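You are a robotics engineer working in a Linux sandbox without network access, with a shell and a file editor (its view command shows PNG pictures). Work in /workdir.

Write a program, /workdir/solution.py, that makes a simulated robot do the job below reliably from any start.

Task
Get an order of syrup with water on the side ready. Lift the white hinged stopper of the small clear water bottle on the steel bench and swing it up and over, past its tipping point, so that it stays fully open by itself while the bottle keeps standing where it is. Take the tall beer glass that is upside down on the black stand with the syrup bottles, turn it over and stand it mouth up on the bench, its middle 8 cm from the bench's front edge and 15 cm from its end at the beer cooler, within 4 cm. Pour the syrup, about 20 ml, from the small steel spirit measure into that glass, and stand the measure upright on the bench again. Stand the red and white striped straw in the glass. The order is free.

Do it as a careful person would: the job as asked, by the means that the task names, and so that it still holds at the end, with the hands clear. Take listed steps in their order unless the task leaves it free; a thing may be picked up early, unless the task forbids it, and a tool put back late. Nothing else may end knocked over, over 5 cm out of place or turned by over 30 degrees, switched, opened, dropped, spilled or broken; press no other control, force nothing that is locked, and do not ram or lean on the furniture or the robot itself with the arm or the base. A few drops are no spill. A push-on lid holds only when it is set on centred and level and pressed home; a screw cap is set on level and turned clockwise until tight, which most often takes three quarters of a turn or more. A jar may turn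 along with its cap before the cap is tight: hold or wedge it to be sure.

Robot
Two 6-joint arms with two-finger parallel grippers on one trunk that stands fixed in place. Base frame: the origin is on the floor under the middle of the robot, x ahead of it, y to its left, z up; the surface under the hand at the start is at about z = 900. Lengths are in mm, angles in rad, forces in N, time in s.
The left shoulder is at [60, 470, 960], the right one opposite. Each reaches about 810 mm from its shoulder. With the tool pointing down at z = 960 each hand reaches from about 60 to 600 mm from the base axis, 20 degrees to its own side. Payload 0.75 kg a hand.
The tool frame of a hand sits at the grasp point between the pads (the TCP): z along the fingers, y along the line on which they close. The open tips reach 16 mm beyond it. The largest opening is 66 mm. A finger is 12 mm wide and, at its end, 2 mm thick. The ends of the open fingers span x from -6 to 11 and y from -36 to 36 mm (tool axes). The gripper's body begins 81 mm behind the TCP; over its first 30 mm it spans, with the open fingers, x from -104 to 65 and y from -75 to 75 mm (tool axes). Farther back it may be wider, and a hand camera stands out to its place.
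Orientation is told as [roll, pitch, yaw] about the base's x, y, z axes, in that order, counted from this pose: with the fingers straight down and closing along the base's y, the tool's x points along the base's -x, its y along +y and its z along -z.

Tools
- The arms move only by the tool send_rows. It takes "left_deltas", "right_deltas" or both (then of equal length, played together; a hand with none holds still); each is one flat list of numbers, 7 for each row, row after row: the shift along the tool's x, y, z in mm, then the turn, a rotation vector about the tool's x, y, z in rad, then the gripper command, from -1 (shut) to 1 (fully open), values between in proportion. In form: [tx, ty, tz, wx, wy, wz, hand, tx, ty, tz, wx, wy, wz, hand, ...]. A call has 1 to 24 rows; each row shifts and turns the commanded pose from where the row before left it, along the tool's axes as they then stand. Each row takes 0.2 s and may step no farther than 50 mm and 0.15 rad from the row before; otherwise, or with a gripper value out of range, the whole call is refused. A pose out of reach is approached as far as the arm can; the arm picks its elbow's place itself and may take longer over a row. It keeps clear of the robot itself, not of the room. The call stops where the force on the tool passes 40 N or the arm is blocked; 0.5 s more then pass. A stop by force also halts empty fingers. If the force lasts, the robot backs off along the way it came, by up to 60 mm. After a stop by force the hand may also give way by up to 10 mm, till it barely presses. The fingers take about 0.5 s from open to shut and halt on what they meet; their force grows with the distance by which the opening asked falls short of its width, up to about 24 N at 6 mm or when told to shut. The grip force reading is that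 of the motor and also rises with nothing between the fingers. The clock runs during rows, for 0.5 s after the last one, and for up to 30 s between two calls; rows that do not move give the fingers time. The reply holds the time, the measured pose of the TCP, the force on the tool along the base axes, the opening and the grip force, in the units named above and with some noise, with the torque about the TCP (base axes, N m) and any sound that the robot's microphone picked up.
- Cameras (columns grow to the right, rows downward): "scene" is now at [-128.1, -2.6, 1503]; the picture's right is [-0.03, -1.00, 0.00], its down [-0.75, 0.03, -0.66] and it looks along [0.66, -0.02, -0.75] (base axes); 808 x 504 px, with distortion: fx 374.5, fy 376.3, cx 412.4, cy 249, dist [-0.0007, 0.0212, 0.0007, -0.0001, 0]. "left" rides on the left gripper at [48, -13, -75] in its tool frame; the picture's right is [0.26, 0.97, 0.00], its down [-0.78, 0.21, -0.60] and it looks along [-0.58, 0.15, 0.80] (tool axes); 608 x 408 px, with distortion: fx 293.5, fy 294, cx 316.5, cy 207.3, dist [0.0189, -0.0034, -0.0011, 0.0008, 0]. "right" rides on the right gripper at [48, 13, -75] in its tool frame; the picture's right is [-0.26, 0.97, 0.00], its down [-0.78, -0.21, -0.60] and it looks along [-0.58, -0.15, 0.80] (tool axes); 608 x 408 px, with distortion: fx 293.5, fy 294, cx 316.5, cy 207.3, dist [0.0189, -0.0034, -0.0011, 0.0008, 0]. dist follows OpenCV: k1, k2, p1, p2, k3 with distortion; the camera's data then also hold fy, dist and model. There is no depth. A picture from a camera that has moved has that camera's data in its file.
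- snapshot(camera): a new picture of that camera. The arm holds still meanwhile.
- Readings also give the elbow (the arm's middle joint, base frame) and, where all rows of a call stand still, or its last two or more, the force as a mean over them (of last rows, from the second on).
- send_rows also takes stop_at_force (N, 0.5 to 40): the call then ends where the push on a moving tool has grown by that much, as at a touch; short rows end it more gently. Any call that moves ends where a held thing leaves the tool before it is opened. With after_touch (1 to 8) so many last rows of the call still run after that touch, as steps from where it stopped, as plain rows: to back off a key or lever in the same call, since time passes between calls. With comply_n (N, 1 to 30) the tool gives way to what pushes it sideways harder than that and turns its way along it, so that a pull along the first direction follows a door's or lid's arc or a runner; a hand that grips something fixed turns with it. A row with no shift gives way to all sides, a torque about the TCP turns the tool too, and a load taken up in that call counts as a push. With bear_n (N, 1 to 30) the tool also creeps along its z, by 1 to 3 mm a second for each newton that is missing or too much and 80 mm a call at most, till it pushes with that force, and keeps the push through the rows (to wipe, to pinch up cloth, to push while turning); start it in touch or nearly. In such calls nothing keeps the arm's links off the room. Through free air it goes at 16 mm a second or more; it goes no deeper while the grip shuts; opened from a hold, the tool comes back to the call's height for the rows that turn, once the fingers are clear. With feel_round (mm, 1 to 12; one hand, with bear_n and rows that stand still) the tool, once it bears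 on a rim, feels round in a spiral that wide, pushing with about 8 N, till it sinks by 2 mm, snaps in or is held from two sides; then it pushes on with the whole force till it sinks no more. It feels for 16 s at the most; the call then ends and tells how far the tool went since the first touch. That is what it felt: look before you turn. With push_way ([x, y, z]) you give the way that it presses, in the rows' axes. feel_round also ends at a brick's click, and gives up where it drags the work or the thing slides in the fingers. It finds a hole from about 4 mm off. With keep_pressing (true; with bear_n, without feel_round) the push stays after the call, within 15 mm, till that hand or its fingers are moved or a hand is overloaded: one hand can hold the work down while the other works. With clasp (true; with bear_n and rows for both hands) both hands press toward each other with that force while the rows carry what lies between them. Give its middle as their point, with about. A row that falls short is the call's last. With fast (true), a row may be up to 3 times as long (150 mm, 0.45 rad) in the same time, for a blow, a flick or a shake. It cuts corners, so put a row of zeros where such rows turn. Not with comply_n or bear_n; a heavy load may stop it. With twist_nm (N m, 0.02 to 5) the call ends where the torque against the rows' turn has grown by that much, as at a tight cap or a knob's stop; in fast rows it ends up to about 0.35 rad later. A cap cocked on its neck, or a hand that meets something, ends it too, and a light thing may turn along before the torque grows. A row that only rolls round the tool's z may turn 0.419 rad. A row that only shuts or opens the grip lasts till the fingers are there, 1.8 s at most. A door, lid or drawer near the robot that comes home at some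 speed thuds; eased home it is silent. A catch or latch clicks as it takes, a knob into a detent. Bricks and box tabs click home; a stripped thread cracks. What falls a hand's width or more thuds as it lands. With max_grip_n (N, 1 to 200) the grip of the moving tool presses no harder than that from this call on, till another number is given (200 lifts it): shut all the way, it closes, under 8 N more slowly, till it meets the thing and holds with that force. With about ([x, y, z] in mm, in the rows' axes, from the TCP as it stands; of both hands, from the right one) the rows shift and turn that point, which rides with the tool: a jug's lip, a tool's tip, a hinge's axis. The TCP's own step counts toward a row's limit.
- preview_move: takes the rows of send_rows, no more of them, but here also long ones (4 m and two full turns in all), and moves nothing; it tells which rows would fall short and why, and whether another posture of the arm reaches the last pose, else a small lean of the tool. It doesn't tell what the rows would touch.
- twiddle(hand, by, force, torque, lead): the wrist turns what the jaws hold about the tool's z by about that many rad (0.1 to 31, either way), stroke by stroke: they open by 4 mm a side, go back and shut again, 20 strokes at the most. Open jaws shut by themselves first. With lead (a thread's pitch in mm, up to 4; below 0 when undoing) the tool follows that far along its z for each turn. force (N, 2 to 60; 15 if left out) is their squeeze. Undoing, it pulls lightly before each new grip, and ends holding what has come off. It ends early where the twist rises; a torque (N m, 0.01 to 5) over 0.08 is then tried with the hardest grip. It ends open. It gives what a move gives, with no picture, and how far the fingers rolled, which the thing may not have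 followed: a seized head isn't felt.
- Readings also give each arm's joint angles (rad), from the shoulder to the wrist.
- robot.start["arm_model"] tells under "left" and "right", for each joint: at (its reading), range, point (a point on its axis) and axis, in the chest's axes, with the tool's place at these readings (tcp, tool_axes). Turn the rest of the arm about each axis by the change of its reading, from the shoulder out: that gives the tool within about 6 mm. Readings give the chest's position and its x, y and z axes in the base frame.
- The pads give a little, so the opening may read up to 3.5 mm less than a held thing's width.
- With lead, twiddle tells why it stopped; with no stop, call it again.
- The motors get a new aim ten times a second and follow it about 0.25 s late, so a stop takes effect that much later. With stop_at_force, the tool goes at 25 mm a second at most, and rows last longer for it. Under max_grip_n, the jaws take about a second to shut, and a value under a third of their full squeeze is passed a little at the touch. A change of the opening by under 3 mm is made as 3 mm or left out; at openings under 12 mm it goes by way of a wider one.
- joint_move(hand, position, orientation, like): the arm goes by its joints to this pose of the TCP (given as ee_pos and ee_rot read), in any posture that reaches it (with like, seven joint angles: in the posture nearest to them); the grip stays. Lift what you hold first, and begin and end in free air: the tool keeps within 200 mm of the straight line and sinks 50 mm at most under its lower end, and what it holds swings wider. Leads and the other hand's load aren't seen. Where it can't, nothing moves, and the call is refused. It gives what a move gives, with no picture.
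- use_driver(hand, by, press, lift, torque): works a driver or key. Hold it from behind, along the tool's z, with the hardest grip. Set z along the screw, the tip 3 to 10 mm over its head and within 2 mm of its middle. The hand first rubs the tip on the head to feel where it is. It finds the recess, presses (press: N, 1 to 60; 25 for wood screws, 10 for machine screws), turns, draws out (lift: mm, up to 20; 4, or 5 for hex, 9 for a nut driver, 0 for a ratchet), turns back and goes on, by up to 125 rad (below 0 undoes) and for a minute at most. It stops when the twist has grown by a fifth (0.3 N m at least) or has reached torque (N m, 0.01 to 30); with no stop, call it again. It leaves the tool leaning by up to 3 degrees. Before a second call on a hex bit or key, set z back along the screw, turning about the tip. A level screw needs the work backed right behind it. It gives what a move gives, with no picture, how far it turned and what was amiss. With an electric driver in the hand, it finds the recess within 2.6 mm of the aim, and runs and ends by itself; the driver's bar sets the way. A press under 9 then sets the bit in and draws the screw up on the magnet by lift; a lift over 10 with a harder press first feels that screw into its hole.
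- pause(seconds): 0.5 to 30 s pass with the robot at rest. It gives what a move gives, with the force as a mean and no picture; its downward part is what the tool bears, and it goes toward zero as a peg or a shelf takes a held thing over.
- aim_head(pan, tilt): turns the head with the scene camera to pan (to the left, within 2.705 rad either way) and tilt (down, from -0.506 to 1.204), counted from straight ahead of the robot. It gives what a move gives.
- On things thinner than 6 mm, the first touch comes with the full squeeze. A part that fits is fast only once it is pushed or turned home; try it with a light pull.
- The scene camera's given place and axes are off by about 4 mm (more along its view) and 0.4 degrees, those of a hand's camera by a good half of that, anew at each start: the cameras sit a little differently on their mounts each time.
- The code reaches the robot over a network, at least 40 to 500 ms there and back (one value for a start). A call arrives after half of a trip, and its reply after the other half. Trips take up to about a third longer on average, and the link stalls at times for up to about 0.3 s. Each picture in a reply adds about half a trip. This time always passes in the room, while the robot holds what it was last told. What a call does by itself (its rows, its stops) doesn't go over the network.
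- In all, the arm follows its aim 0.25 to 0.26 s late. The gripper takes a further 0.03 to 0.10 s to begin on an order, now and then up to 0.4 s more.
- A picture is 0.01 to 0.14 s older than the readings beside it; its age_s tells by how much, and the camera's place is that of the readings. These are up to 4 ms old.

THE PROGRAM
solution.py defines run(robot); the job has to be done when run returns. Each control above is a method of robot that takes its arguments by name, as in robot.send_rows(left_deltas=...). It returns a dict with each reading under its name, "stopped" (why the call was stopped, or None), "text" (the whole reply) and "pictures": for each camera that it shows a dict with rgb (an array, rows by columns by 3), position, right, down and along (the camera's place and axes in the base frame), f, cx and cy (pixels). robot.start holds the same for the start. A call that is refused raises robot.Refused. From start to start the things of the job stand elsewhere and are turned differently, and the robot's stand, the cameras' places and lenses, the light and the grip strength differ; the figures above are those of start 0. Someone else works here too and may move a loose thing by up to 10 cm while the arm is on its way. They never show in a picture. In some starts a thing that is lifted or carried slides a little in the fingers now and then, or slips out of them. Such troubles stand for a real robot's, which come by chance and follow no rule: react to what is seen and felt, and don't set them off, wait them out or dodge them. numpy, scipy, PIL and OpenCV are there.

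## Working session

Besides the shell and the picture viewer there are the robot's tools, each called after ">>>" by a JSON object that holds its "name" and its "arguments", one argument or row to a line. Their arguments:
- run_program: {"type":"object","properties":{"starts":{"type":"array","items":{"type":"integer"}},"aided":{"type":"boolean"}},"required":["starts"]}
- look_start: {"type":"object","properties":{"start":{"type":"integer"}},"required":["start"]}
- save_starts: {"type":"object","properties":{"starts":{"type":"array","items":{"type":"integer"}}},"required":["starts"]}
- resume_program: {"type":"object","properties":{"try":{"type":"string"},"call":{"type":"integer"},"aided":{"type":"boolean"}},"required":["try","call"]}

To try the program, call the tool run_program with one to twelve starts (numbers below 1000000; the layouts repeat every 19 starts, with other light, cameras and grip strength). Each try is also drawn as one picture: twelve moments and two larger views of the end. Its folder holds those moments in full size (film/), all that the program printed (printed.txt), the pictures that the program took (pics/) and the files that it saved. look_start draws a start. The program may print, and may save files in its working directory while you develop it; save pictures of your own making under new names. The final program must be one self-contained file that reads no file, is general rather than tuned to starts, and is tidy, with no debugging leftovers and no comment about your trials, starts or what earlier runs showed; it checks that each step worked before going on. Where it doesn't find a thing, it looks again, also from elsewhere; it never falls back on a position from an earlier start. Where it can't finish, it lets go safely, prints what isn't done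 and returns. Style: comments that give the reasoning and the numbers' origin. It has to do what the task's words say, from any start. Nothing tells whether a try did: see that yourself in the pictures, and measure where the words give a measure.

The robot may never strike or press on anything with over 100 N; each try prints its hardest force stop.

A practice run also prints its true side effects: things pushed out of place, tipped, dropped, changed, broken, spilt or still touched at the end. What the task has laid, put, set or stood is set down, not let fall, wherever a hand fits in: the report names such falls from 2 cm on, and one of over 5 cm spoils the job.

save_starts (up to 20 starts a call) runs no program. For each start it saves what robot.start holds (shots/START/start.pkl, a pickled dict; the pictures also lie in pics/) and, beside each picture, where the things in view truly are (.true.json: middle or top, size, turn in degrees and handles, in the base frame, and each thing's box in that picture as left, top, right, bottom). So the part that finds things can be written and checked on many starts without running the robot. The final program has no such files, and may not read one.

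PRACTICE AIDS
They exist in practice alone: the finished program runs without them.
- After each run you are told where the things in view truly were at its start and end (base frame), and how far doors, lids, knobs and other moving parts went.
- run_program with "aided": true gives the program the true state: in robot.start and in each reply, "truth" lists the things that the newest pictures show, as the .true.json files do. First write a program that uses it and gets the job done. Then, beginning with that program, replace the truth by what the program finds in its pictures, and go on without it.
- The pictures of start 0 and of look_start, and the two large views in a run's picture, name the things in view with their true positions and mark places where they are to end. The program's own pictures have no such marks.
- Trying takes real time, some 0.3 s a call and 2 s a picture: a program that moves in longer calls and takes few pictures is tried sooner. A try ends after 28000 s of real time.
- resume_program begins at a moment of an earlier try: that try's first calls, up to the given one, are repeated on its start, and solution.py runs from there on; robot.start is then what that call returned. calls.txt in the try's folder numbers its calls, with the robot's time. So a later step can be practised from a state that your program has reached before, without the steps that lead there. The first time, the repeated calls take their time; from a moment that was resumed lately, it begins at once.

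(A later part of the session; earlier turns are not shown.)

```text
truly, at the start (base frame, mm): swing stopper middle [448.0, -20.0, 1143.0], turned to 0.0 degrees (shut 0.0, open 125.0); tall beer glass middle [538.0, 451.0, 979.0], turned 75.0 degrees; steel work bench top [620.0, -460.0, 900.0], turned -90.0 degrees; spirit measure middle [486.0, 144.0, 944.0], turned 93.0 degrees; paper straw middle [325.0, 38.0, 903.0], turned 8.0 degrees; black steel stand middle [733.0, 620.0, 450.0], turned -90.0 degrees; water flow lever middle [435.0, 563.0, 1274.0], turned to 80.0 degrees (shut 0.0, open 90.0); faceted tumbler middle [396.0, 601.0, 1021.0], turned -80.0 degrees; chilled water tap handle middle [403.0, 598.0, 1339.0], turned to 0.0 degrees (shut 0.0, open 48.0); paper towel middle [419.0, 638.0, 971.0], its own corners [[346.0, 775.0, 973.0], [346.0, 519.0, 947.0], [492.0, 512.0, 950.0], [492.0, 775.0, 974.0]], 96% lying open; drip tray grid middle [419.0, 651.0, 970.0], turned -90.0 degrees; beer tap handle middle [403.0, 683.0, 1345.0], turned to 0.0 degrees (shut 0.0, open 48.0); syrup bottle cap middle [616.0, 431.0, 1206.0], turned -48.0 degrees; peach syrup bottle middle [616.0, 431.0, 1058.0], turned -48.0 degrees; bar spoon middle [535.0, -360.0, 904.0], turned -90.0 degrees; syrup bottle cap middle [701.0, 432.0, 1206.0], turned -28.0 degrees
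truly, at the end (base frame, mm): swing stopper middle [421.0, -23.0, 1088.0], turned to 125.0 degrees (shut 0.0, open 125.0); tall beer glass middle [338.0, 135.0, 979.0], turned -16.0 degrees; spirit measure middle [486.0, 144.0, 944.0], turned 93.0 degrees; paper straw middle [325.0, 38.0, 903.0], turned 8.0 degrees; black steel stand middle [733.0, 620.0, 450.0], turned -90.0 degrees; card reader zero key middle [557.0, 190.0, 925.0], slid to -0.0 (shut 0.0, open 2.0); card reader cancel key middle [555.0, 206.0, 925.0], slid to -0.0 (shut 0.0, open 2.0); card reader enter key middle [559.0, 173.0, 925.0], slid to -0.0 (shut 0.0, open 2.0); card reader eight key middle [573.0, 192.0, 928.0], slid to -0.0 (shut 0.0, open 2.0); card reader seven key middle [571.0, 208.0, 928.0], slid to -0.0 (shut 0.0, open 2.0); card reader nine key middle [576.0, 176.0, 928.0], slid to -0.0 (shut 0.0, open 2.0); card reader five key middle [589.0, 194.0, 931.0], slid to -0.0 (shut 0.0, open 2.0); card reader four key middle [587.0, 211.0, 931.0], slid to -0.0 (shut 0.0, open 2.0); card reader six key middle [592.0, 178.0, 931.0], slid to -0.0 (shut 0.0, open 2.0); card reader two key middle [605.0, 197.0, 934.0], slid to -0.0 (shut 0.0, open 2.0); card reader one key middle [603.0, 213.0, 934.0], slid to -0.0 (shut 0.0, open 2.0)
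truly, parts that move: swing stopper turns from 0 (shut) to 125 (open) degrees: 0 at the start, 0 to 125 on the way, 125 at the end; water flow lever turns from 0 (shut) to 90 (open) degrees: 80 at the start, 80 to 80 on the way, 80 at the end; chilled water tap handle turns from 0 (shut) to 48 (open) degrees: 0 at the start, 0 to 0 on the way, 0 at the end; beer tap handle turns from 0 (shut) to 48 (open) degrees: 0 at the start, 0 to 0 on the way, 0 at the end; card reader cancel key slides from 0 (shut) to 2 (open) mm: -0 at the start, -0 to -0 on the way, -0 at the end; card reader zero key slides from 0 (shut) to 2 (open) mm: -0 at the start, -0 to -0 on the way, -0 at the end; card reader seven key slides from 0 (shut) to 2 (open) mm: -0 at the start, -0 to -0 on the way, -0 at the end; card reader eight key slides from 0 (shut) to 2 (open) mm: -0 at the start, -0 to -0 on the way, -0 at the end

start 216: the program ran to its end; ended at 457 s after 191 calls; force stops 0; side effects: none; picture: runs/040_start216/film.png
truly, at the start (base frame, mm): swing stopper middle [448.0, 30.0, 1143.0], turned to 0.0 degrees (shut 0.0, open 125.0); tall beer glass middle [538.0, 501.0, 979.0], turned 75.0 degrees; steel work bench top [620.0, -410.0, 900.0], turned -90.0 degrees; spirit measure middle [363.0, 100.0, 944.0], turned -124.0 degrees; paper straw middle [419.0, -93.0, 903.0], turned -167.0 degrees; black steel stand middle [733.0, 670.0, 450.0], turned -90.0 degrees; faceted tumbler middle [396.0, 651.0, 1021.0], turned -80.0 degrees; chilled water tap handle middle [403.0, 648.0, 1339.0], turned to 0.0 degrees (shut 0.0, open 48.0); paper towel middle [419.0, 688.0, 971.0], its own corners [[346.0, 825.0, 973.0], [346.0, 569.0, 947.0], [492.0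, 562.0, 950.0], [492.0, 825.0, 974.0]], 96% lying open; syrup bottle cap middle [616.0, 481.0, 1206.0], turned -48.0 degrees; drip tray grid middle [419.0, 701.0, 970.0], turned -90.0 degrees; peach syrup bottle middle [616.0, 481.0, 1058.0], turned -48.0 degrees; bar spoon middle [535.0, -310.0, 904.0], turned -90.0 degrees; syrup bottle cap middle [701.0, 482.0, 1206.0], turned -28.0 degrees; card reader seven key middle [571.0, 258.0, 928.0], slid to -0.0 (shut 0.0, open 2.0); braided beer hose middle [402.0, 562.0, 768.0]
truly, at the end (base frame, mm): swing stopper middle [421.0, 29.0, 1088.0], turned to 125.0 degrees (shut 0.0, open 125.0); tall beer glass middle [339.0, 185.0, 979.0], turned 3.0 degrees; spirit measure middle [448.0, 251.0, 944.0], turned 147.0 degrees; paper straw middle [332.0, 178.0, 1010.0], turned -143.0 degrees; black steel stand middle [733.0, 670.0, 450.0], turned -90.0 degrees; small water bottle middle [447.0, 28.0, 1023.0], turned -91.0 degrees; syrup bottle cap middle [616.0, 481.0, 1206.0], turned -48.0 degrees; card reader cancel key middle [555.0, 256.0, 925.0], slid to -0.0 (shut 0.0, open 2.0); card reader zero key middle [557.0, 240.0, 925.0], slid to -0.0 (shut 0.0, open 2.0); card reader seven key middle [571.0, 258.0, 928.0], slid to -0.0 (shut 0.0, open 2.0); card reader enter key middle [559.0, 223.0, 925.0], slid to -0.0 (shut 0.0, open 2.0); card reader eight key middle [573.0, 242.0, 928.0], slid to -0.0 (shut 0.0, open 2.0); chilled water tap handle middle [403.0, 648.0, 1339.0], turned to 0.0 degrees (shut 0.0, open 48.0); peach syrup bottle middle [616.0, 481.0, 1058.0], turned -48.0 degrees; card reader four key middle [587.0, 261.0, 931.0], slid to -0.0 (shut 0.0, open 2.0); card reader nine key middle [576.0,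 226.0, 928.0], slid to -0.0 (shut 0.0, open 2.0)
truly, parts that move: swing stopper turns from 0 (shut) to 125 (open) degrees: 0 at the start, 0 to 125 on the way, 125 at the end; chilled water tap handle turns from 0 (shut) to 48 (open) degrees: 0 at the start, 0 to 0 on the way, 0 at the end; card reader seven key slides from 0 (shut) to 2 (open) mm: -0 at the start, -0 to -0 on the way, -0 at the end; beer tap handle turns from 0 (shut) to 48 (open) degrees: 0 at the start, 0 to 0 on the way, 0 at the end; card reader cancel key slides from 0 (shut) to 2 (open) mm: -0 at the start, -0 to -0 on the way, -0 at the end; card reader zero key slides from 0 (shut) to 2 (open) mm: -0 at the start, -0 to -0 on the way, -0 at the end; card reader eight key slides from 0 (shut) to 2 (open) mm: -0 at the start, -0 to -0 on the way, -0 at the end; kitchen scale tare button slides from 0 (shut) to 2 (open) mm: -0 at the start, -0 to -0 on the way, -0 at the end
The order is ready.

start 217: the program ran to its end; ended at 528 s after 220 calls; force stops 0; side effects: none; picture: runs/040_start217/film.png
truly, at the start (base frame, mm): swing stopper middle [498.0, -20.0, 1143.0], turned to 0.0 degrees (shut 0.0, open 125.0); tall beer glass middle [588.0, 451.0, 979.0], turned 75.0 degrees; steel work bench top [670.0, -460.0, 900.0], turned -90.0 degrees; spirit measure middle [502.0, 73.0, 944.0], turned -46.0 degrees; paper straw middle [354.0, -115.0, 903.0], turned -133.0 degrees; black steel stand middle [784.0, 620.0, 450.0], turned -90.0 degrees; water flow lever middle [485.0, 563.0, 1274.0], turned to 80.0 degrees (shut 0.0, open 90.0); faceted tumbler middle [446.0, 601.0, 1021.0], turned -80.0 degrees; chilled water tap handle middle [453.0,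 598.0, 1339.0], turned to 0.0 degrees (shut 0.0, open 48.0); paper towel middle [469.0, 638.0, 971.0], its own corners [[396.0, 775.0, 973.0], [396.0, 519.0, 947.0], [542.0, 512.0, 950.0], [542.0, 775.0, 974.0]], 96% lying open; drip tray grid middle [469.0, 651.0, 970.0], turned -90.0 degrees; syrup bottle cap middle [666.0, 431.0, 1206.0], turned -48.0 degrees; bar spoon middle [585.0, -360.0, 904.0], turned -90.0 degrees; peach syrup bottle middle [666.0, 431.0, 1058.0], turned -48.0 degrees; braided beer hose middle [452.0, 512.0, 768.0]; bucket bail middle [406.0, 645.0, 771.0], turned to -0.0 degrees (shut 0.0, open 170.0)
truly, at the end (base frame, mm): swing stopper middle [472.0, -22.0, 1088.0], turned to 125.0 degrees (shut 0.0, open 125.0); tall beer glass middle [392.0, 142.0, 979.0], turned -7.0 degrees; spirit measure middle [497.0, 201.0, 944.0], turned -47.0 degrees; paper straw middle [385.0, 134.0, 1010.0], turned -135.0 degrees; black steel stand middle [784.0, 620.0, 450.0], turned -90.0 degrees; small water bottle middle [499.0, -24.0, 1023.0], turned -93.0 degrees; syrup bottle cap middle [666.0, 431.0, 1206.0], turned -48.0 degrees; card reader cancel key middle [605.0, 206.0, 925.0], slid to -0.0 (shut 0.0, open 2.0); card reader zero key middle [607.0, 190.0, 925.0], slid to -0.0 (shut 0.0, open 2.0); card reader seven key middle [621.0, 208.0, 928.0], slid to -0.0 (shut 0.0, open 2.0); card reader enter key middle [609.0, 173.0, 925.0], slid to -0.0 (shut 0.0, open 2.0); chilled water tap handle middle [453.0, 598.0, 1339.0], turned to 0.0 degrees (shut 0.0, open 48.0); card reader eight key middle [623.0, 192.0, 928.0], slid to -0.0 (shut 0.0, open 2.0); peach syrup bottle middle [666.0, 431.0, 1058.0], turned -48.0 degrees; card reader four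 key middle [637.0, 211.0, 931.0], slid to -0.0 (shut 0.0, open 2.0); faceted tumbler middle [446.0, 601.0, 1021.0], turned -80.0 degrees
truly, parts that move: swing stopper turns from 0 (shut) to 125 (open) degrees: 0 at the start, 0 to 125 on the way, 125 at the end; water flow lever turns from 0 (shut) to 90 (open) degrees: 80 at the start, 80 to 80 on the way, 80 at the end; chilled water tap handle turns from 0 (shut) to 48 (open) degrees: 0 at the start, 0 to 0 on the way, 0 at the end; bucket bail turns from 0 (shut) to 170 (open) degrees: -0 at the start, -0 to -0 on the way, -0 at the end; beer tap handle turns from 0 (shut) to 48 (open) degrees: 0 at the start, 0 to 0 on the way, 0 at the end; card reader cancel key slides from 0 (shut) to 2 (open) mm: -0 at the start, -0 to -0 on the way, -0 at the end; card reader zero key slides from 0 (shut) to 2 (open) mm: -0 at the start, -0 to -0 on the way, -0 at the end; card reader enter key slides from 0 (shut) to 2 (open) mm: -0 at the start, -0 to -0 on the way, -0 at the end
Breaking off stand_straw: the straw isn't where it was.
The order is ready.

start 218: the program ran to its end; ended at 492 s after 206 calls; force stops 0; side effects: none; picture: runs/040_start218/film.png
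truly, at the start (base frame, mm): swing stopper middle [498.0, -20.0, 1143.0], turned to 0.0 degrees (shut 0.0, open 125.0); tall beer glass middle [588.0, 451.0, 979.0], turned 75.0 degrees; steel work bench top [670.0, -460.0, 900.0], turned -90.0 degrees; spirit measure middle [463.0, 65.0, 944.0], turned 157.0 degrees; paper straw middle [369.0, -175.0, 903.0], turned -141.0 degrees; black steel stand middle [784.0, 620.0, 450.0], turned -90.0 degrees; water flow lever middle [485.0, 563.0, 1274.0], turned to 80.0 degrees (shut 0.0, open 90.0); faceted tumbler middle [446.0, 601.0, 1021.0], turned -80.0 degrees; chilled water tap handle middle [453.0, 598.0, 1339.0], turned to 0.0 degrees (shut 0.0, open 48.0); paper towel middle [469.0, 638.0, 971.0], its own corners [[396.0, 775.0, 973.0], [396.0, 519.0, 947.0], [542.0, 512.0, 950.0], [542.0, 775.0, 974.0]], 96% lying open; drip tray grid middle [469.0, 651.0, 970.0], turned -90.0 degrees; syrup bottle cap middle [666.0, 431.0, 1206.0], turned -48.0 degrees; bar spoon middle [585.0, -360.0, 904.0], turned -90.0 degrees; peach syrup bottle middle [666.0, 431.0, 1058.0], turned -48.0 degrees; braided beer hose middle [452.0, 512.0, 768.0]; bucket bail middle [406.0, 645.0, 771.0], turned to -0.0 degrees (shut 0.0, open 170.0)
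truly, at the end (base frame, mm): swing stopper middle [470.0, -24.0, 1088.0], turned to 125.0 degrees (shut 0.0, open 125.0); tall beer glass middle [390.0, 141.0, 979.0], turned -5.0 degrees; spirit measure middle [498.0, 202.0, 944.0], turned 167.0 degrees; paper straw middle [380.0, 136.0, 1010.0], turned -142.0 degrees; black steel stand middle [784.0, 620.0, 450.0], turned -90.0 degrees; small water bottle middle [497.0, -24.0, 1023.0], turned -92.0 degrees; syrup bottle cap middle [666.0, 431.0, 1206.0], turned -48.0 degrees; card reader cancel key middle [605.0, 206.0, 925.0], slid to -0.0 (shut 0.0, open 2.0); card reader zero key middle [607.0, 190.0, 925.0], slid to -0.0 (shut 0.0, open 2.0); card reader seven key middle [621.0, 208.0, 928.0], slid to -0.0 (shut 0.0, open 2.0); chilled water tap handle middle [453.0, 598.0, 1339.0], turned to 0.0 degrees (shut 0.0, open 48.0); card reader enter key middle [609.0, 173.0, 925.0], slid to -0.0 (shut 0.0, open 2.0); card reader eight key middle [623.0, 192.0, 928.0], slid to -0.0 (shut 0.0, open 2.0); peach syrup bottle middle [666.0, 431.0, 1058.0], turned -48.0 degrees; card reader four key middle [637.0, 211.0, 931.0], slid to -0.0 (shut 0.0, open 2.0); faceted tumbler middle [446.0, 601.0, 1021.0], turned -80.0 degrees
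truly, parts that move: swing stopper turns from 0 (shut) to 125 (open) degrees: 0 at the start, 0 to 125 on the way, 125 at the end; water flow lever turns from 0 (shut) to 90 (open) degrees: 80 at the start, 80 to 80 on the way, 80 at the end; chilled water tap handle turns from 0 (shut) to 48 (open) degrees: 0 at the start, 0 to 0 on the way, 0 at the end; bucket bail turns from 0 (shut) to 170 (open) degrees: -0 at the start, -0 to -0 on the way, -0 at the end; beer tap handle turns from 0 (shut) to 48 (open) degrees: 0 at the start, 0 to 0 on the way, 0 at the end; card reader cancel key slides from 0 (shut) to 2 (open) mm: -0 at the start, -0 to -0 on the way, -0 at the end; card reader zero key slides from 0 (shut) to 2 (open) mm: -0 at the start, -0 to -0 on the way, -0 at the end; card reader enter key slides from 0 (shut) to 2 (open) mm: -0 at the start, -0 to -0 on the way, -0 at the end
The order is ready.

start 219: the program ran to its end; ended at 506 s after 189 calls; force stops 0; side effects: none; picture: runs/040_start219/film.png
truly, at the start (base frame, mm): swing stopper middle [448.0, -20.0, 1143.0], turned to 0.0 degrees (shut 0.0, open 125.0); tall beer glass middle [538.0, 451.0, 979.0], turned 75.0 degrees; steel work bench top [620.0, -460.0, 900.0], turned -90.0 degrees; spirit measure middle [436.0, 194.0, 944.0], turned 106.0 degrees; paper straw middle [285.0, -140.0, 903.0], turned 96.0 degrees; black steel stand middle [733.0, 620.0, 450.0], turned -90.0 degrees; faceted tumbler middle [396.0, 601.0, 1021.0], turned -80.0 degrees; chilled water tap handle middle [403.0, 598.0, 1339.0], turned to 0.0 degrees (shut 0.0, open 48.0); paper towel middle [419.0, 638.0, 971.0], its own corners [[346.0, 775.0, 973.0], [346.0, 519.0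, 947.0], [492.0, 512.0, 950.0], [492.0, 775.0, 974.0]], 96% lying open; drip tray grid middle [419.0, 651.0, 970.0], turned -90.0 degrees; beer tap handle middle [403.0, 683.0, 1345.0], turned to 0.0 degrees (shut 0.0, open 48.0); syrup bottle cap middle [616.0, 431.0, 1206.0], turned -48.0 degrees; peach syrup bottle middle [616.0, 431.0, 1058.0], turned -48.0 degrees; bar spoon middle [535.0, -360.0, 904.0], turned -90.0 degrees; syrup bottle cap middle [701.0, 432.0, 1206.0], turned -28.0 degrees; braided beer hose middle [402.0, 512.0, 768.0]
truly, at the end (base frame, mm): swing stopper middle [421.0, -18.0, 1088.0], turned to 125.0 degrees (shut 0.0, open 125.0); tall beer glass middle [341.0, 139.0, 979.0], turned -6.0 degrees; spirit measure middle [414.0, 228.0, 944.0], turned 131.0 degrees; paper straw middle [335.0, 133.0, 1009.0], turned -136.0 degrees; black steel stand middle [733.0, 620.0, 450.0], turned -90.0 degrees; small water bottle middle [447.0, -20.0, 1023.0], turned -95.0 degrees; syrup bottle cap middle [616.0, 431.0, 1206.0], turned -48.0 degrees; card reader cancel key middle [555.0, 206.0, 925.0], slid to -0.0 (shut 0.0, open 2.0); card reader zero key middle [557.0, 190.0, 925.0], slid to -0.0 (shut 0.0, open 2.0); card reader seven key middle [571.0, 208.0, 928.0], slid to -0.0 (shut 0.0, open 2.0); card reader enter key middle [559.0, 173.0, 925.0], slid to -0.0 (shut 0.0, open 2.0); chilled water tap handle middle [403.0, 598.0, 1339.0], turned to 0.0 degrees (shut 0.0, open 48.0); card reader eight key middle [573.0, 192.0, 928.0], slid to -0.0 (shut 0.0, open 2.0); peach syrup bottle middle [616.0, 431.0, 1058.0], turned -48.0 degrees; card reader four key middle [587.0, 211.0, 931.0], slid to -0.0 (shut 0.0, open 2.0); faceted tumbler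 middle [396.0, 601.0, 1021.0], turned -80.0 degrees
truly, parts that move: swing stopper turns from 0 (shut) to 125 (open) degrees: 0 at the start, 0 to 125 on the way, 125 at the end; chilled water tap handle turns from 0 (shut) to 48 (open) degrees: 0 at the start, 0 to 0 on the way, 0 at the end; beer tap handle turns from 0 (shut) to 48 (open) degrees: 0 at the start, 0 to 0 on the way, 0 at the end; card reader cancel key slides from 0 (shut) to 2 (open) mm: -0 at the start, -0 to -0 on the way, -0 at the end; card reader zero key slides from 0 (shut) to 2 (open) mm: -0 at the start, -0 to -0 on the way, -0 at the end; card reader enter key slides from 0 (shut) to 2 (open) mm: -0 at the start, -0 to -0 on the way, -0 at the end; card reader seven key slides from 0 (shut) to 2 (open) mm: -0 at the start, -0 to -0 on the way, -0 at the end; card reader eight key slides from 0 (shut) to 2 (open) mm: -0 at the start, -0 to -0 on the way, -0 at the end
The order is ready.

start 220: the program ran to its end; ended at 442 s after 196 calls; force stops 0; side effects: none; picture: runs/040_start220/film.png
truly, at the start (base frame, mm): swing stopper middle [548.0, -20.0, 1143.0], turned to 0.0 degrees (shut 0.0, open 125.0); tall beer glass middle [638.0, 451.0, 979.0], turned 75.0 degrees; steel work bench top [720.0, -460.0, 900.0], turned -90.0 degrees; spirit measure middle [557.0, 175.0, 944.0], turned -104.0 degrees; paper straw middle [499.0, -156.0, 903.0], turned -39.0 degrees; black steel stand middle [834.0, 620.0, 450.0], turned -90.0 degrees; faceted tumbler middle [496.0, 601.0, 1021.0], turned -80.0 degrees; water flow lever middle [535.0, 563.0, 1274.0], turned to 80.0 degrees (shut 0.0, open 90.0); chilled water tap handle middle [503.0,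 598.0, 1339.0], turned to 0.0 degrees (shut 0.0, open 48.0); paper towel middle [519.0, 638.0, 971.0], its own corners [[446.0, 775.0, 973.0], [446.0, 519.0, 947.0], [592.0, 512.0, 950.0], [592.0, 775.0, 974.0]], 96% lying open; drip tray grid middle [519.0, 651.0, 970.0], turned -90.0 degrees; beer tap handle middle [503.0, 683.0, 1345.0], turned to 0.0 degrees (shut 0.0, open 48.0); syrup bottle cap middle [716.0, 431.0, 1206.0], turned -48.0 degrees; bar spoon middle [635.0, -360.0, 904.0], turned -90.0 degrees; peach syrup bottle middle [716.0, 431.0, 1058.0], turned -48.0 degrees; braided beer hose middle [502.0, 512.0, 768.0]
truly, at the end (base frame, mm): swing stopper middle [527.0, -14.0, 1088.0], turned to 125.0 degrees (shut 0.0, open 125.0); tall beer glass middle [441.0, 136.0, 979.0], turned 0.0 degrees; spirit measure middle [556.0, 175.0, 944.0], turned -101.0 degrees; paper straw middle [434.0, 131.0, 1009.0], turned 36.0 degrees; black steel stand middle [834.0, 620.0, 450.0], turned -90.0 degrees; small water bottle middle [554.0, -16.0, 1023.0], turned -93.0 degrees; syrup bottle cap middle [716.0, 431.0, 1206.0], turned -48.0 degrees; card reader cancel key middle [655.0, 206.0, 925.0], slid to -0.0 (shut 0.0, open 2.0); card reader zero key middle [657.0, 190.0, 925.0], slid to -0.0 (shut 0.0, open 2.0); card reader seven key middle [671.0, 208.0, 928.0], slid to -0.0 (shut 0.0, open 2.0); card reader enter key middle [659.0, 173.0, 925.0], slid to -0.0 (shut 0.0, open 2.0); card reader eight key middle [673.0, 192.0, 928.0], slid to -0.0 (shut 0.0, open 2.0); chilled water tap handle middle [503.0, 598.0, 1339.0], turned to 0.0 degrees (shut 0.0, open 48.0); card reader four key middle [687.0, 211.0, 931.0], slid to -0.0 (shut 0.0, open 2.0);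 peach syrup bottle middle [716.0, 431.0, 1058.0], turned -48.0 degrees; card reader nine key middle [676.0, 176.0, 928.0], slid to -0.0 (shut 0.0, open 2.0)
truly, parts that move: swing stopper turns from 0 (shut) to 125 (open) degrees: 0 at the start, 0 to 125 on the way, 125 at the end; water flow lever turns from 0 (shut) to 90 (open) degrees: 80 at the start, 80 to 80 on the way, 80 at the end; chilled water tap handle turns from 0 (shut) to 48 (open) degrees: 0 at the start, 0 to 0 on the way, 0 at the end; beer tap handle turns from 0 (shut) to 48 (open) degrees: 0 at the start, 0 to 0 on the way, 0 at the end; beer flow lever turns from 0 (shut) to 90 (open) degrees: 80 at the start, 80 to 80 on the way, 80 at the end; card reader cancel key slides from 0 (shut) to 2 (open) mm: -0 at the start, -0 to -0 on the way, -0 at the end; card reader zero key slides from 0 (shut) to 2 (open) mm: -0 at the start, -0 to -0 on the way, -0 at the end; card reader enter key slides from 0 (shut) to 2 (open) mm: -0 at the start, -0 to -0 on the way, -0 at the end
The order is ready.

start 221: the program ran to its end; ended at 553 s after 235 calls; force stops 0; side effects: none; picture: runs/040_start221/film.png
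truly, at the start (base frame, mm): swing stopper middle [498.0, -20.0, 1143.0], turned to 0.0 degrees (shut 0.0, open 125.0); tall beer glass middle [588.0, 451.0, 979.0], turned 75.0 degrees; steel work bench top [670.0, -460.0, 900.0], turned -90.0 degrees; spirit measure middle [466.0, 191.0, 944.0], turned -95.0 degrees; paper straw middle [371.0, -46.0, 903.0], turned 152.0 degrees; black steel stand middle [784.0, 620.0, 450.0], turned -90.0 degrees; water flow lever middle [485.0, 563.0, 1274.0], turned to 80.0 degrees (shut 0.0, open 90.0); faceted tumbler middle [446.0, 601.0, 1021.0], turned -80.0 degrees; chilled water tap handle middle [453.0, 598.0, 1339.0], turned to 0.0 degrees (shut 0.0, open 48.0); paper towel middle [469.0, 638.0, 971.0], its own corners [[396.0, 775.0, 973.0], [396.0, 519.0, 947.0], [542.0, 512.0, 950.0], [542.0, 775.0, 974.0]], 96% lying open; drip tray grid middle [469.0, 651.0, 970.0], turned -90.0 degrees; beer tap handle middle [453.0, 683.0, 1345.0], turned to 0.0 degrees (shut 0.0, open 48.0); syrup bottle cap middle [666.0, 431.0, 1206.0], turned -48.0 degrees; bar spoon middle [585.0, -360.0, 904.0], turned -90.0 degrees; peach syrup bottle middle [666.0, 431.0, 1058.0], turned -48.0 degrees; braided beer hose middle [452.0, 512.0, 768.0]
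truly, at the end (base frame, mm): swing stopper middle [470.0, -21.0, 1088.0], turned to 125.0 degrees (shut 0.0, open 125.0); tall beer glass middle [390.0, 139.0, 979.0], turned -10.0 degrees; spirit measure middle [466.0, 191.0, 944.0], turned -96.0 degrees; paper straw middle [393.0, 134.0, 1011.0], turned 5.0 degrees; black steel stand middle [784.0, 620.0, 450.0], turned -90.0 degrees; small water bottle middle [497.0, -22.0, 1023.0], turned -93.0 degrees; syrup bottle cap middle [666.0, 431.0, 1206.0], turned -48.0 degrees; card reader cancel key middle [605.0, 206.0, 925.0], slid to -0.0 (shut 0.0, open 2.0); card reader zero key middle [607.0, 190.0, 925.0], slid to -0.0 (shut 0.0, open 2.0); card reader seven key middle [621.0, 208.0, 928.0], slid to -0.0 (shut 0.0, open 2.0); card reader enter key middle [609.0, 173.0, 925.0], slid to -0.0 (shut 0.0, open 2.0); card reader eight key middle [623.0, 192.0, 928.0], slid to -0.0 (shut 0.0, open 2.0); chilled water tap handle middle [453.0, 598.0, 1339.0], turned to 0.0 degrees (shut 0.0, open 48.0); card reader four key middle [637.0, 211.0, 931.0], slid to -0.0 (shut 0.0, open 2.0); peach syrup bottle middle [666.0, 431.0, 1058.0], turned -48.0 degrees; card reader nine key middle [626.0, 176.0, 928.0], slid to -0.0 (shut 0.0, open 2.0)
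truly, parts that move: swing stopper turns from 0 (shut) to 125 (open) degrees: 0 at the start, 0 to 125 on the way, 125 at the end; water flow lever turns from 0 (shut) to 90 (open) degrees: 80 at the start, 80 to 80 on the way, 80 at the end; chilled water tap handle turns from 0 (shut) to 48 (open) degrees: 0 at the start, 0 to 0 on the way, 0 at the end; beer tap handle turns from 0 (shut) to 48 (open) degrees: 0 at the start, 0 to 0 on the way, 0 at the end; card reader cancel key slides from 0 (shut) to 2 (open) mm: -0 at the start, -0 to -0 on the way, -0 at the end; card reader zero key slides from 0 (shut) to 2 (open) mm: -0 at the start, -0 to -0 on the way, -0 at the end; card reader enter key slides from 0 (shut) to 2 (open) mm: -0 at the start, -0 to -0 on the way, -0 at the end; card reader seven key slides from 0 (shut) to 2 (open) mm: -0 at the start, -0 to -0 on the way, -0 at the end
Breaking off stand_straw: the straw isn't where it was.
The order is ready.

start 222: the program ran to its end; ended at 437 s after 177 calls; force stops 0; side effects: none; picture: runs/040_start222/film.png
truly, at the start (base frame, mm): swing stopper middle [548.0, -20.0, 1143.0], turned to 0.0 degrees (shut 0.0, open 125.0); tall beer glass middle [638.0, 451.0, 979.0], turned 75.0 degrees; steel work bench top [720.0, -460.0, 900.0], turned -90.0 degrees; spirit measure middle [568.0, 199.0, 944.0], turned 0.0 degrees; paper straw middle [444.0, -39.0, 903.0], turned -123.0 degrees; black steel stand middle [834.0, 620.0, 450.0], turned -90.0 degrees; faceted tumbler middle [496.0, 601.0, 1021.0], turned -80.0 degrees; water flow lever middle [535.0, 563.0, 1274.0], turned to 80.0 degrees (shut 0.0, open 90.0); chilled water tap handle middle [503.0,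 598.0, 1339.0], turned to 0.0 degrees (shut 0.0, open 48.0); beer flow lever middle [535.0, 648.0, 1274.0], turned to 80.0 degrees (shut 0.0, open 90.0); paper towel middle [519.0, 638.0, 971.0], its own corners [[446.0, 775.0, 973.0], [446.0, 519.0, 947.0], [592.0, 512.0, 950.0], [592.0, 775.0, 974.0]], 96% lying open; drip tray grid middle [519.0, 651.0, 970.0], turned -90.0 degrees; beer tap handle middle [503.0, 683.0, 1345.0], turned to 0.0 degrees (shut 0.0, open 48.0); syrup bottle cap middle [716.0, 431.0, 1206.0], turned -48.0 degrees; bar spoon middle [635.0, -360.0, 904.0], turned -90.0 degrees; peach syrup bottle middle [716.0, 431.0, 1058.0], turned -48.0 degrees
truly, at the end (base frame, mm): swing stopper middle [526.0, -18.0, 1088.0], turned to 125.0 degrees (shut 0.0, open 125.0); tall beer glass middle [439.0, 138.0, 979.0], turned -9.0 degrees; steel work bench top [720.0, -460.0, 900.0], turned -90.0 degrees; spirit measure middle [569.0, 197.0, 944.0], turned 1.0 degrees; paper straw middle [433.0, 131.0, 1009.0], turned -142.0 degrees; black steel stand middle [834.0, 620.0, 450.0], turned -90.0 degrees; small water bottle middle [553.0, -18.0, 1023.0], turned -91.0 degrees; syrup bottle cap middle [716.0, 431.0, 1206.0], turned -48.0 degrees; card reader cancel key middle [655.0, 206.0, 925.0], slid to -0.0 (shut 0.0, open 2.0); card reader zero key middle [657.0, 190.0, 925.0], slid to -0.0 (shut 0.0, open 2.0); card reader seven key middle [671.0, 208.0, 928.0], slid to -0.0 (shut 0.0, open 2.0); card reader enter key middle [659.0, 173.0, 925.0], slid to -0.0 (shut 0.0, open 2.0); chilled water tap handle middle [503.0, 598.0, 1339.0], turned to 0.0 degrees (shut 0.0, open 48.0); card reader eight key middle [673.0, 192.0, 928.0], slid to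 -0.0 (shut 0.0, open 2.0); peach syrup bottle middle [716.0, 431.0, 1058.0], turned -48.0 degrees; card reader four key middle [687.0, 211.0, 931.0], slid to -0.0 (shut 0.0, open 2.0)
truly, parts that move: swing stopper turns from 0 (shut) to 125 (open) degrees: 0 at the start, 0 to 125 on the way, 125 at the end; water flow lever turns from 0 (shut) to 90 (open) degrees: 80 at the start, 80 to 80 on the way, 80 at the end; chilled water tap handle turns from 0 (shut) to 48 (open) degrees: 0 at the start, 0 to 0 on the way, 0 at the end; beer flow lever turns from 0 (shut) to 90 (open) degrees: 80 at the start, 80 to 80 on the way, 80 at the end; beer tap handle turns from 0 (shut) to 48 (open) degrees: 0 at the start, 0 to 0 on the way, 0 at the end; card reader zero key slides from 0 (shut) to 2 (open) mm: -0 at the start, -0 to -0 on the way, -0 at the end; card reader enter key slides from 0 (shut) to 2 (open) mm: -0 at the start, -0 to -0 on the way, -0 at the end; card reader eight key slides from 0 (shut) to 2 (open) mm: -0 at the start, -0 to -0 on the way, -0 at the end
The order is ready.

start 223: the program ran to its end; ended at 445 s after 187 calls; force stops 0; side effects: none; picture: runs/040_start223/film.png
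truly, at the start (base frame, mm): swing stopper middle [448.0, -70.0, 1143.0], turned to 0.0 degrees (shut 0.0, open 125.0); tall beer glass middle [538.0, 401.0, 979.0], turned 75.0 degrees; steel work bench top [620.0, -510.0, 900.0], turned -90.0 degrees; spirit measure middle [466.0, 134.0, 944.0], turned 64.0 degrees; paper straw middle [317.0, -212.0, 903.0], turned -164.0 degrees; black steel stand middle [733.0, 570.0, 450.0], turned -90.0 degrees; water flow lever middle [435.0, 513.0, 1274.0], turned to 80.0 degrees (shut 0.0, open 90.0); faceted tumbler middle [396.0, 551.0, 1021.0], turned -80.0 degrees; paper towel middle [419.0, 588.0, 971.0], its own corners [[346.0, 725.0, 973.0], [346.0, 469.0, 947.0], [492.0, 462.0, 950.0], [492.0, 725.0, 974.0]], 96% lying open; drip tray grid middle [419.0, 601.0, 970.0], turned -90.0 degrees; syrup bottle cap middle [616.0, 381.0, 1206.0], turned -48.0 degrees; bar spoon middle [535.0, -410.0, 904.0], turned -90.0 degrees; peach syrup bottle middle [616.0, 381.0, 1058.0], turned -48.0 degrees; braided beer hose middle [402.0, 462.0, 768.0]; tongs middle [625.0, -486.0, 915.0], turned -90.0 degrees; bucket bail middle [356.0, 595.0, 771.0], turned to -0.0 degrees (shut 0.0, open 170.0)
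truly, at the end (base frame, mm): swing stopper middle [422.0, -70.0, 1088.0], turned to 125.0 degrees (shut 0.0, open 125.0); tall beer glass middle [342.0, 88.0, 979.0], turned -1.0 degrees; spirit measure middle [413.0, 180.0, 944.0], turned 68.0 degrees; paper straw middle [333.0, 82.0, 1010.0], turned -143.0 degrees; black steel stand middle [733.0, 570.0, 450.0], turned -90.0 degrees; small water bottle middle [449.0, -71.0, 1023.0], turned -90.0 degrees; syrup bottle cap middle [616.0, 381.0, 1206.0], turned -48.0 degrees; card reader cancel key middle [555.0, 156.0, 925.0], slid to -0.0 (shut 0.0, open 2.0); card reader zero key middle [557.0, 140.0, 925.0], slid to -0.0 (shut 0.0, open 2.0); card reader seven key middle [571.0, 158.0, 928.0], slid to -0.0 (shut 0.0, open 2.0); card reader enter key middle [559.0, 123.0, 925.0], slid to -0.0 (shut 0.0, open 2.0); card reader eight key middle [573.0, 142.0, 928.0], slid to -0.0 (shut 0.0, open 2.0); chilled water tap handle middle [403.0, 548.0, 1339.0], turned to 0.0 degrees (shut 0.0, open 48.0); card reader four key middle [587.0, 161.0, 931.0], slid to -0.0 (shut 0.0, open 2.0); peach syrup bottle middle [616.0, 381.0, 1058.0], turned -48.0 degrees; card reader nine key middle [576.0, 126.0, 928.0], slid to -0.0 (shut 0.0, open 2.0)
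truly, parts that move: swing stopper turns from 0 (shut) to 125 (open) degrees: 0 at the start, 0 to 125 on the way, 125 at the end; water flow lever turns from 0 (shut) to 90 (open) degrees: 80 at the start, 80 to 80 on the way, 80 at the end; bucket bail turns from 0 (shut) to 170 (open) degrees: -0 at the start, -0 to -0 on the way, -0 at the end; chilled water tap handle turns from 0 (shut) to 48 (open) degrees: 0 at the start, 0 to 0 on the way, 0 at the end; beer tap handle turns from 0 (shut) to 48 (open) degrees: 0 at the start, 0 to 0 on the way, 0 at the end; card reader enter key slides from 0 (shut) to 2 (open) mm: -0 at the start, -0 to -0 on the way, -0 at the end; card reader seven key slides from 0 (shut) to 2 (open) mm: -0 at the start, -0 to -0 on the way, -0 at the end; card reader eight key slides from 0 (shut) to 2 (open) mm: -0 at the start, -0 to -0 on the way, -0 at the end
The order is ready.
```

```bash
cd /workdir/runs/040_start215; ls -la . pics | head -70; echo ---; cat printed.txt; echo ---; tail -25 calls.txt | cut -c1-220; ls /workdir/runs | sed 's/_.*//' | uniq -c | tail -8
```

```text
.:
total 1752
drwxr-xr-x   4 agent agent    4096 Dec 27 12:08 .
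drwxr-xr-x 174 agent agent    4096 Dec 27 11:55 ..
-rw-r--r--   1 agent agent    2354 Jan  1  1970 calls.txt
drwxr-xr-x   2 agent agent    4096 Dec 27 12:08 film
-rw-r--r--   1 agent agent 1674246 Jan  1  1970 film.png
drwxr-xr-x   2 agent agent    4096 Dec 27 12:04 pics
-rw-r--r--   1 agent agent       0 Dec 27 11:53 printed.txt
-rw-r--r--   1 agent agent   95642 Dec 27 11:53 solution.py

pics:
total 13700
drwxr-xr-x 2 agent agent   4096 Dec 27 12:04 .
drwxr-xr-x 4 agent agent   4096 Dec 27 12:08 ..
-rw-r--r-- 1 agent agent    274 Jan  1  1970 000_left.json
-rw-r--r-- 1 agent agent 376112 Jan  1  1970 000_left.png
-rw-r--r-- 1 agent agent    277 Jan  1  1970 000_right.json
-rw-r--r-- 1 agent agent 305249 Jan  1  1970 000_right.png
-rw-r--r-- 1 agent agent    273 Jan  1  1970 000_scene.json
-rw-r--r-- 1 agent agent 585159 Jan  1  1970 000_scene.png
-rw-r--r-- 1 agent agent    273 Jan  1  1970 002_scene.json
-rw-r--r-- 1 agent agent 583878 Jan  1  1970 002_scene.png
-rw-r--r-- 1 agent agent    275 Jan  1  1970 006_left.json
-rw-r--r-- 1 agent agent 368042 Jan  1  1970 006_left.png
-rw-r--r-- 1 agent agent    276 Jan  1  1970 009_left.json
-rw-r--r-- 1 agent agent 357091 Jan  1  1970 009_left.png
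-rw-r--r-- 1 agent agent    275 Jan  1  1970 012_left.json
-rw-r--r-- 1 agent agent 351402 Jan  1  1970 012_left.png
-rw-r--r-- 1 agent agent    277 Jan  1  1970 015_left.json
-rw-r--r-- 1 agent agent 345170 Jan  1  1970 015_left.png
-rw-r--r-- 1 agent agent    276 Jan  1  1970 018_left.json
-rw-r--r-- 1 agent agent 356743 Jan  1  1970 018_left.png
-rw-r--r-- 1 agent agent    278 Jan  1  1970 022_left.json
-rw-r--r-- 1 agent agent 344436 Jan  1  1970 022_left.png
-rw-r--r-- 1 agent agent    280 Jan  1  1970 028_right.json
-rw-r--r-- 1 agent agent 324017 Jan  1  1970 028_right.png
-rw-r--r-- 1 agent agent    277 Jan  1  1970 032_right.json
-rw-r--r-- 1 agent agent 328828 Jan  1  1970 032_right.png
-rw-r--r-- 1 agent agent    277 Jan  1  1970 035_right.json
-rw-r--r-- 1 agent agent 306438 Jan  1  1970 035_right.png
-rw-r--r-- 1 agent agent    276 Jan  1  1970 038_right.json
-rw-r--r-- 1 agent agent 310759 Jan  1  1970 038_right.png
-rw-r--r-- 1 agent agent    277 Jan  1  1970 042_right.json
-rw-r--r-- 1 agent agent 352079 Jan  1  1970 042_right.png
-rw-r--r-- 1 agent agent    273 Jan  1  1970 048_scene.json
-rw-r--r-- 1 agent agent 587286 Jan  1  1970 048_scene.png
-rw-r--r-- 1 agent agent    274 Jan  1  1970 049_left.json
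-rw-r--r-- 1 agent agent 353084 Jan  1  1970 049_left.png
-rw-r--r-- 1 agent agent    276 Jan  1  1970 050_right.json
-rw-r--r-- 1 agent agent 333882 Jan  1  1970 050_right.png
-rw-r--r-- 1 agent agent    273 Jan  1  1970 059_scene.json
-rw-r--r-- 1 agent agent 586807 Jan  1  1970 059_scene.png
-rw-r--r-- 1 agent agent    277 Jan  1  1970 060_right.json
-rw-r--r-- 1 agent agent 348696 Jan  1  1970 060_right.png
-rw-r--r-- 1 agent agent    273 Jan  1  1970 064_scene.json
-rw-r--r-- 1 agent agent 587623 Jan  1  1970 064_scene.png
-rw-r--r-- 1 agent agent    279 Jan  1  1970 065_right.json
-rw-r--r-- 1 agent agent 341875 Jan  1  1970 065_right.png
-rw-r--r-- 1 agent agent    272 Jan  1  1970 091_scene.json
-rw-r--r-- 1 agent agent 586930 Jan  1  1970 091_scene.png
-rw-r--r-- 1 agent agent    274 Jan  1  1970 092_left.json
-rw-r--r-- 1 agent agent 358009 Jan  1  1970 092_left.png
-rw-r--r-- 1 agent agent    275 Jan  1  1970 093_right.json
-rw-r--r-- 1 agent agent 330683 Jan  1  1970 093_right.png
-rw-r--r-- 1 agent agent    273 Jan  1  1970 097_left.json
-rw-r--r-- 1 agent agent 372689 Jan  1  1970 097_left.png
-rw-r--r-- 1 agent agent    273 Jan  1  1970 102_left.json
-rw-r--r-- 1 agent agent 380263 Jan  1  1970 102_left.png
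-rw-r--r-- 1 agent agent    277 Jan  1  1970 113_left.json
---
---
91 246.5 s snapshot
92 250.9 s send_rows
93 252.2 s send_rows
94 253.8 s send_rows
95 255.5 s send_rows
96 256.8 s send_rows
97 258.5 s send_rows
98 259.9 s send_rows
99 260.2 s snapshot
100 264.9 s send_rows
101 267.7 s send_rows
102 270.5 s send_rows
103 276.3 s send_rows
104 277.8 s send_rows
105 280.2 s send_rows
106 280.6 s snapshot
107 281.2 s snapshot
108 281.8 s snapshot
109 290.4 s send_rows
110 291.8 s send_rows
111 292.3 s snapshot
112 295.8 s send_rows
113 297.4 s send_rows
114 298.8 s send_rows
115 299.2 s snapshot
     12 028
      1 029
     12 033
     12 034
     10 035
      4 036
     12 037
     12 040
```

View /workdir/runs/040_start215/film.png

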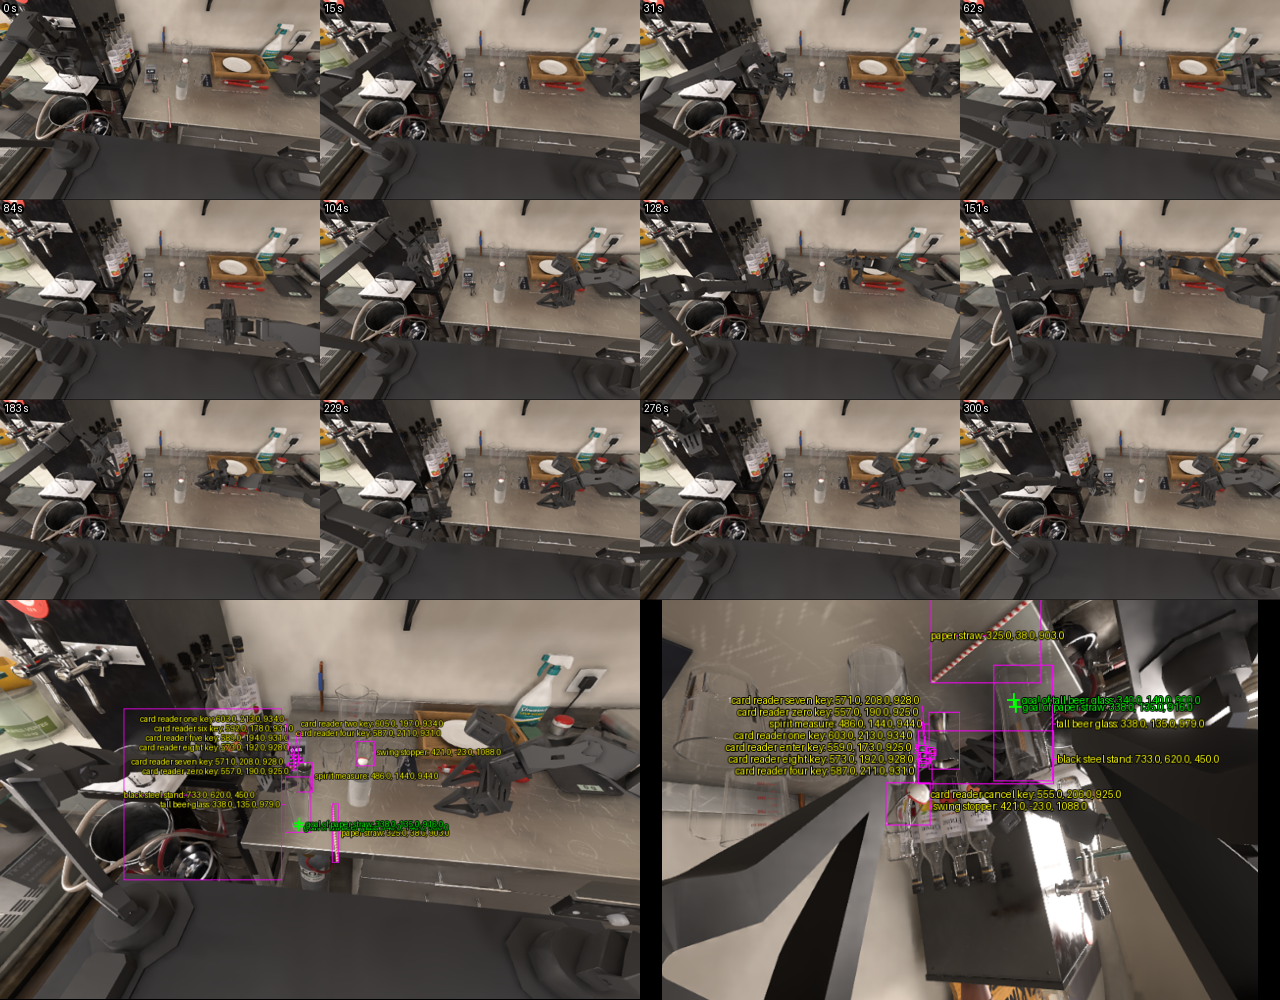

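```bash
cd /workdir/runs; for d in 040_*; do echo "$d start $(stat -c %y $d/solution.py | cut -c12-19) pics $(stat -c %y $d/pics | cut -c12-19) film $(stat -c %y $d/film | cut -c12-19) printed $(stat -c %y $d/printed.txt | cut -c12-19) npics $(ls $d/pics | wc -l)"; done; ls 040_start215/pics | tail -14; cat 040_start215/calls.txt | head -3; dmesg 2>/dev/null | tail; free -m; cat /sys/fs/cgroup/memory.max /sys/fs/cgroup/memory.events /sys/fs/cgroup/memory.peak 2>/dev/null; ps aux --sort=-rss | head
```

```text
040_start212 start 11:55:28 pics 12:18:05 film 12:18:57 printed 12:18:10 npics 114
040_start213 start 11:53:14 pics 12:14:33 film 12:15:27 printed 12:14:38 npics 108
040_start214 start 11:55:29 pics 12:19:32 film 12:20:23 printed 12:19:36 npics 120
040_start215 start 11:53:15 pics 12:04:33 film 12:08:49 printed 11:53:15 npics 70
040_start216 start 11:55:30 pics 12:17:32 film 12:18:14 printed 12:17:35 npics 108
040_start217 start 11:53:15 pics 12:19:20 film 12:20:13 printed 12:19:24 npics 128
040_start218 start 11:54:16 pics 12:18:05 film 12:18:58 printed 12:18:09 npics 118
040_start219 start 11:54:16 pics 12:18:03 film 12:18:40 printed 12:18:07 npics 110
040_start220 start 11:53:15 pics 12:15:42 film 12:16:36 printed 12:15:45 npics 110
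040_start221 start 11:54:15 pics 12:19:49 film 12:20:43 printed 12:19:53 npics 126
040_start222 start 11:55:30 pics 12:17:35 film 12:18:04 printed 12:17:38 npics 110
040_start223 start 11:54:14 pics 12:16:02 film 12:16:54 printed 12:16:04 npics 108
116_left.json
116_left.png
125_left.json
125_left.png
133_scene.json
133_scene.png
134_left.json
134_left.png
135_right.json
135_right.png
138_left.json
138_left.png
143_left.json
143_left.png
1 1.2 s aim_head
2 1.7 s snapshot
3 3.5 s joint_move
               total        used        free      shared  buff/cache   available
Mem:            3984         390        3421          13         408        3594
Swap:              0           0           0
USER       PID %CPU %MEM    VSZ   RSS TTY      STAT START   TIME COMMAND
root         1  0.4  0.3  67480 14916 ?        S<Ll Dec26   3:29 /process_api --firecracker-init --addr 0.0.0.0:2024 --max-ws-buffer-size 32768 --block-local-connections --log-vsock-port 5002 --control-vsock-port 5001 --listen-vsock-port 2024 --tcp-readiness-only --auth-required
agent     8237  0.0  0.1   7112  4232 ?        R    12:21   0:00 ps aux --sort=-rss
agent      444  0.0  0.0   6020  3528 ?        Ss   Dec26   0:00 bash /dev/fd/3
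agent     8046  0.0  0.0   6020  3264 ?        S    12:21   0:00 bash /dev/fd/3
agent     8238  0.0  0.0   7696  3188 ?        S    12:21   0:00 head
agent     8047  2.4  0.0   5760  3036 ?        S    12:21   0:00 bash /dev/fd/3
root         2  0.0  0.0      0     0 ?        S    Dec26   0:00 [kthreadd]
```

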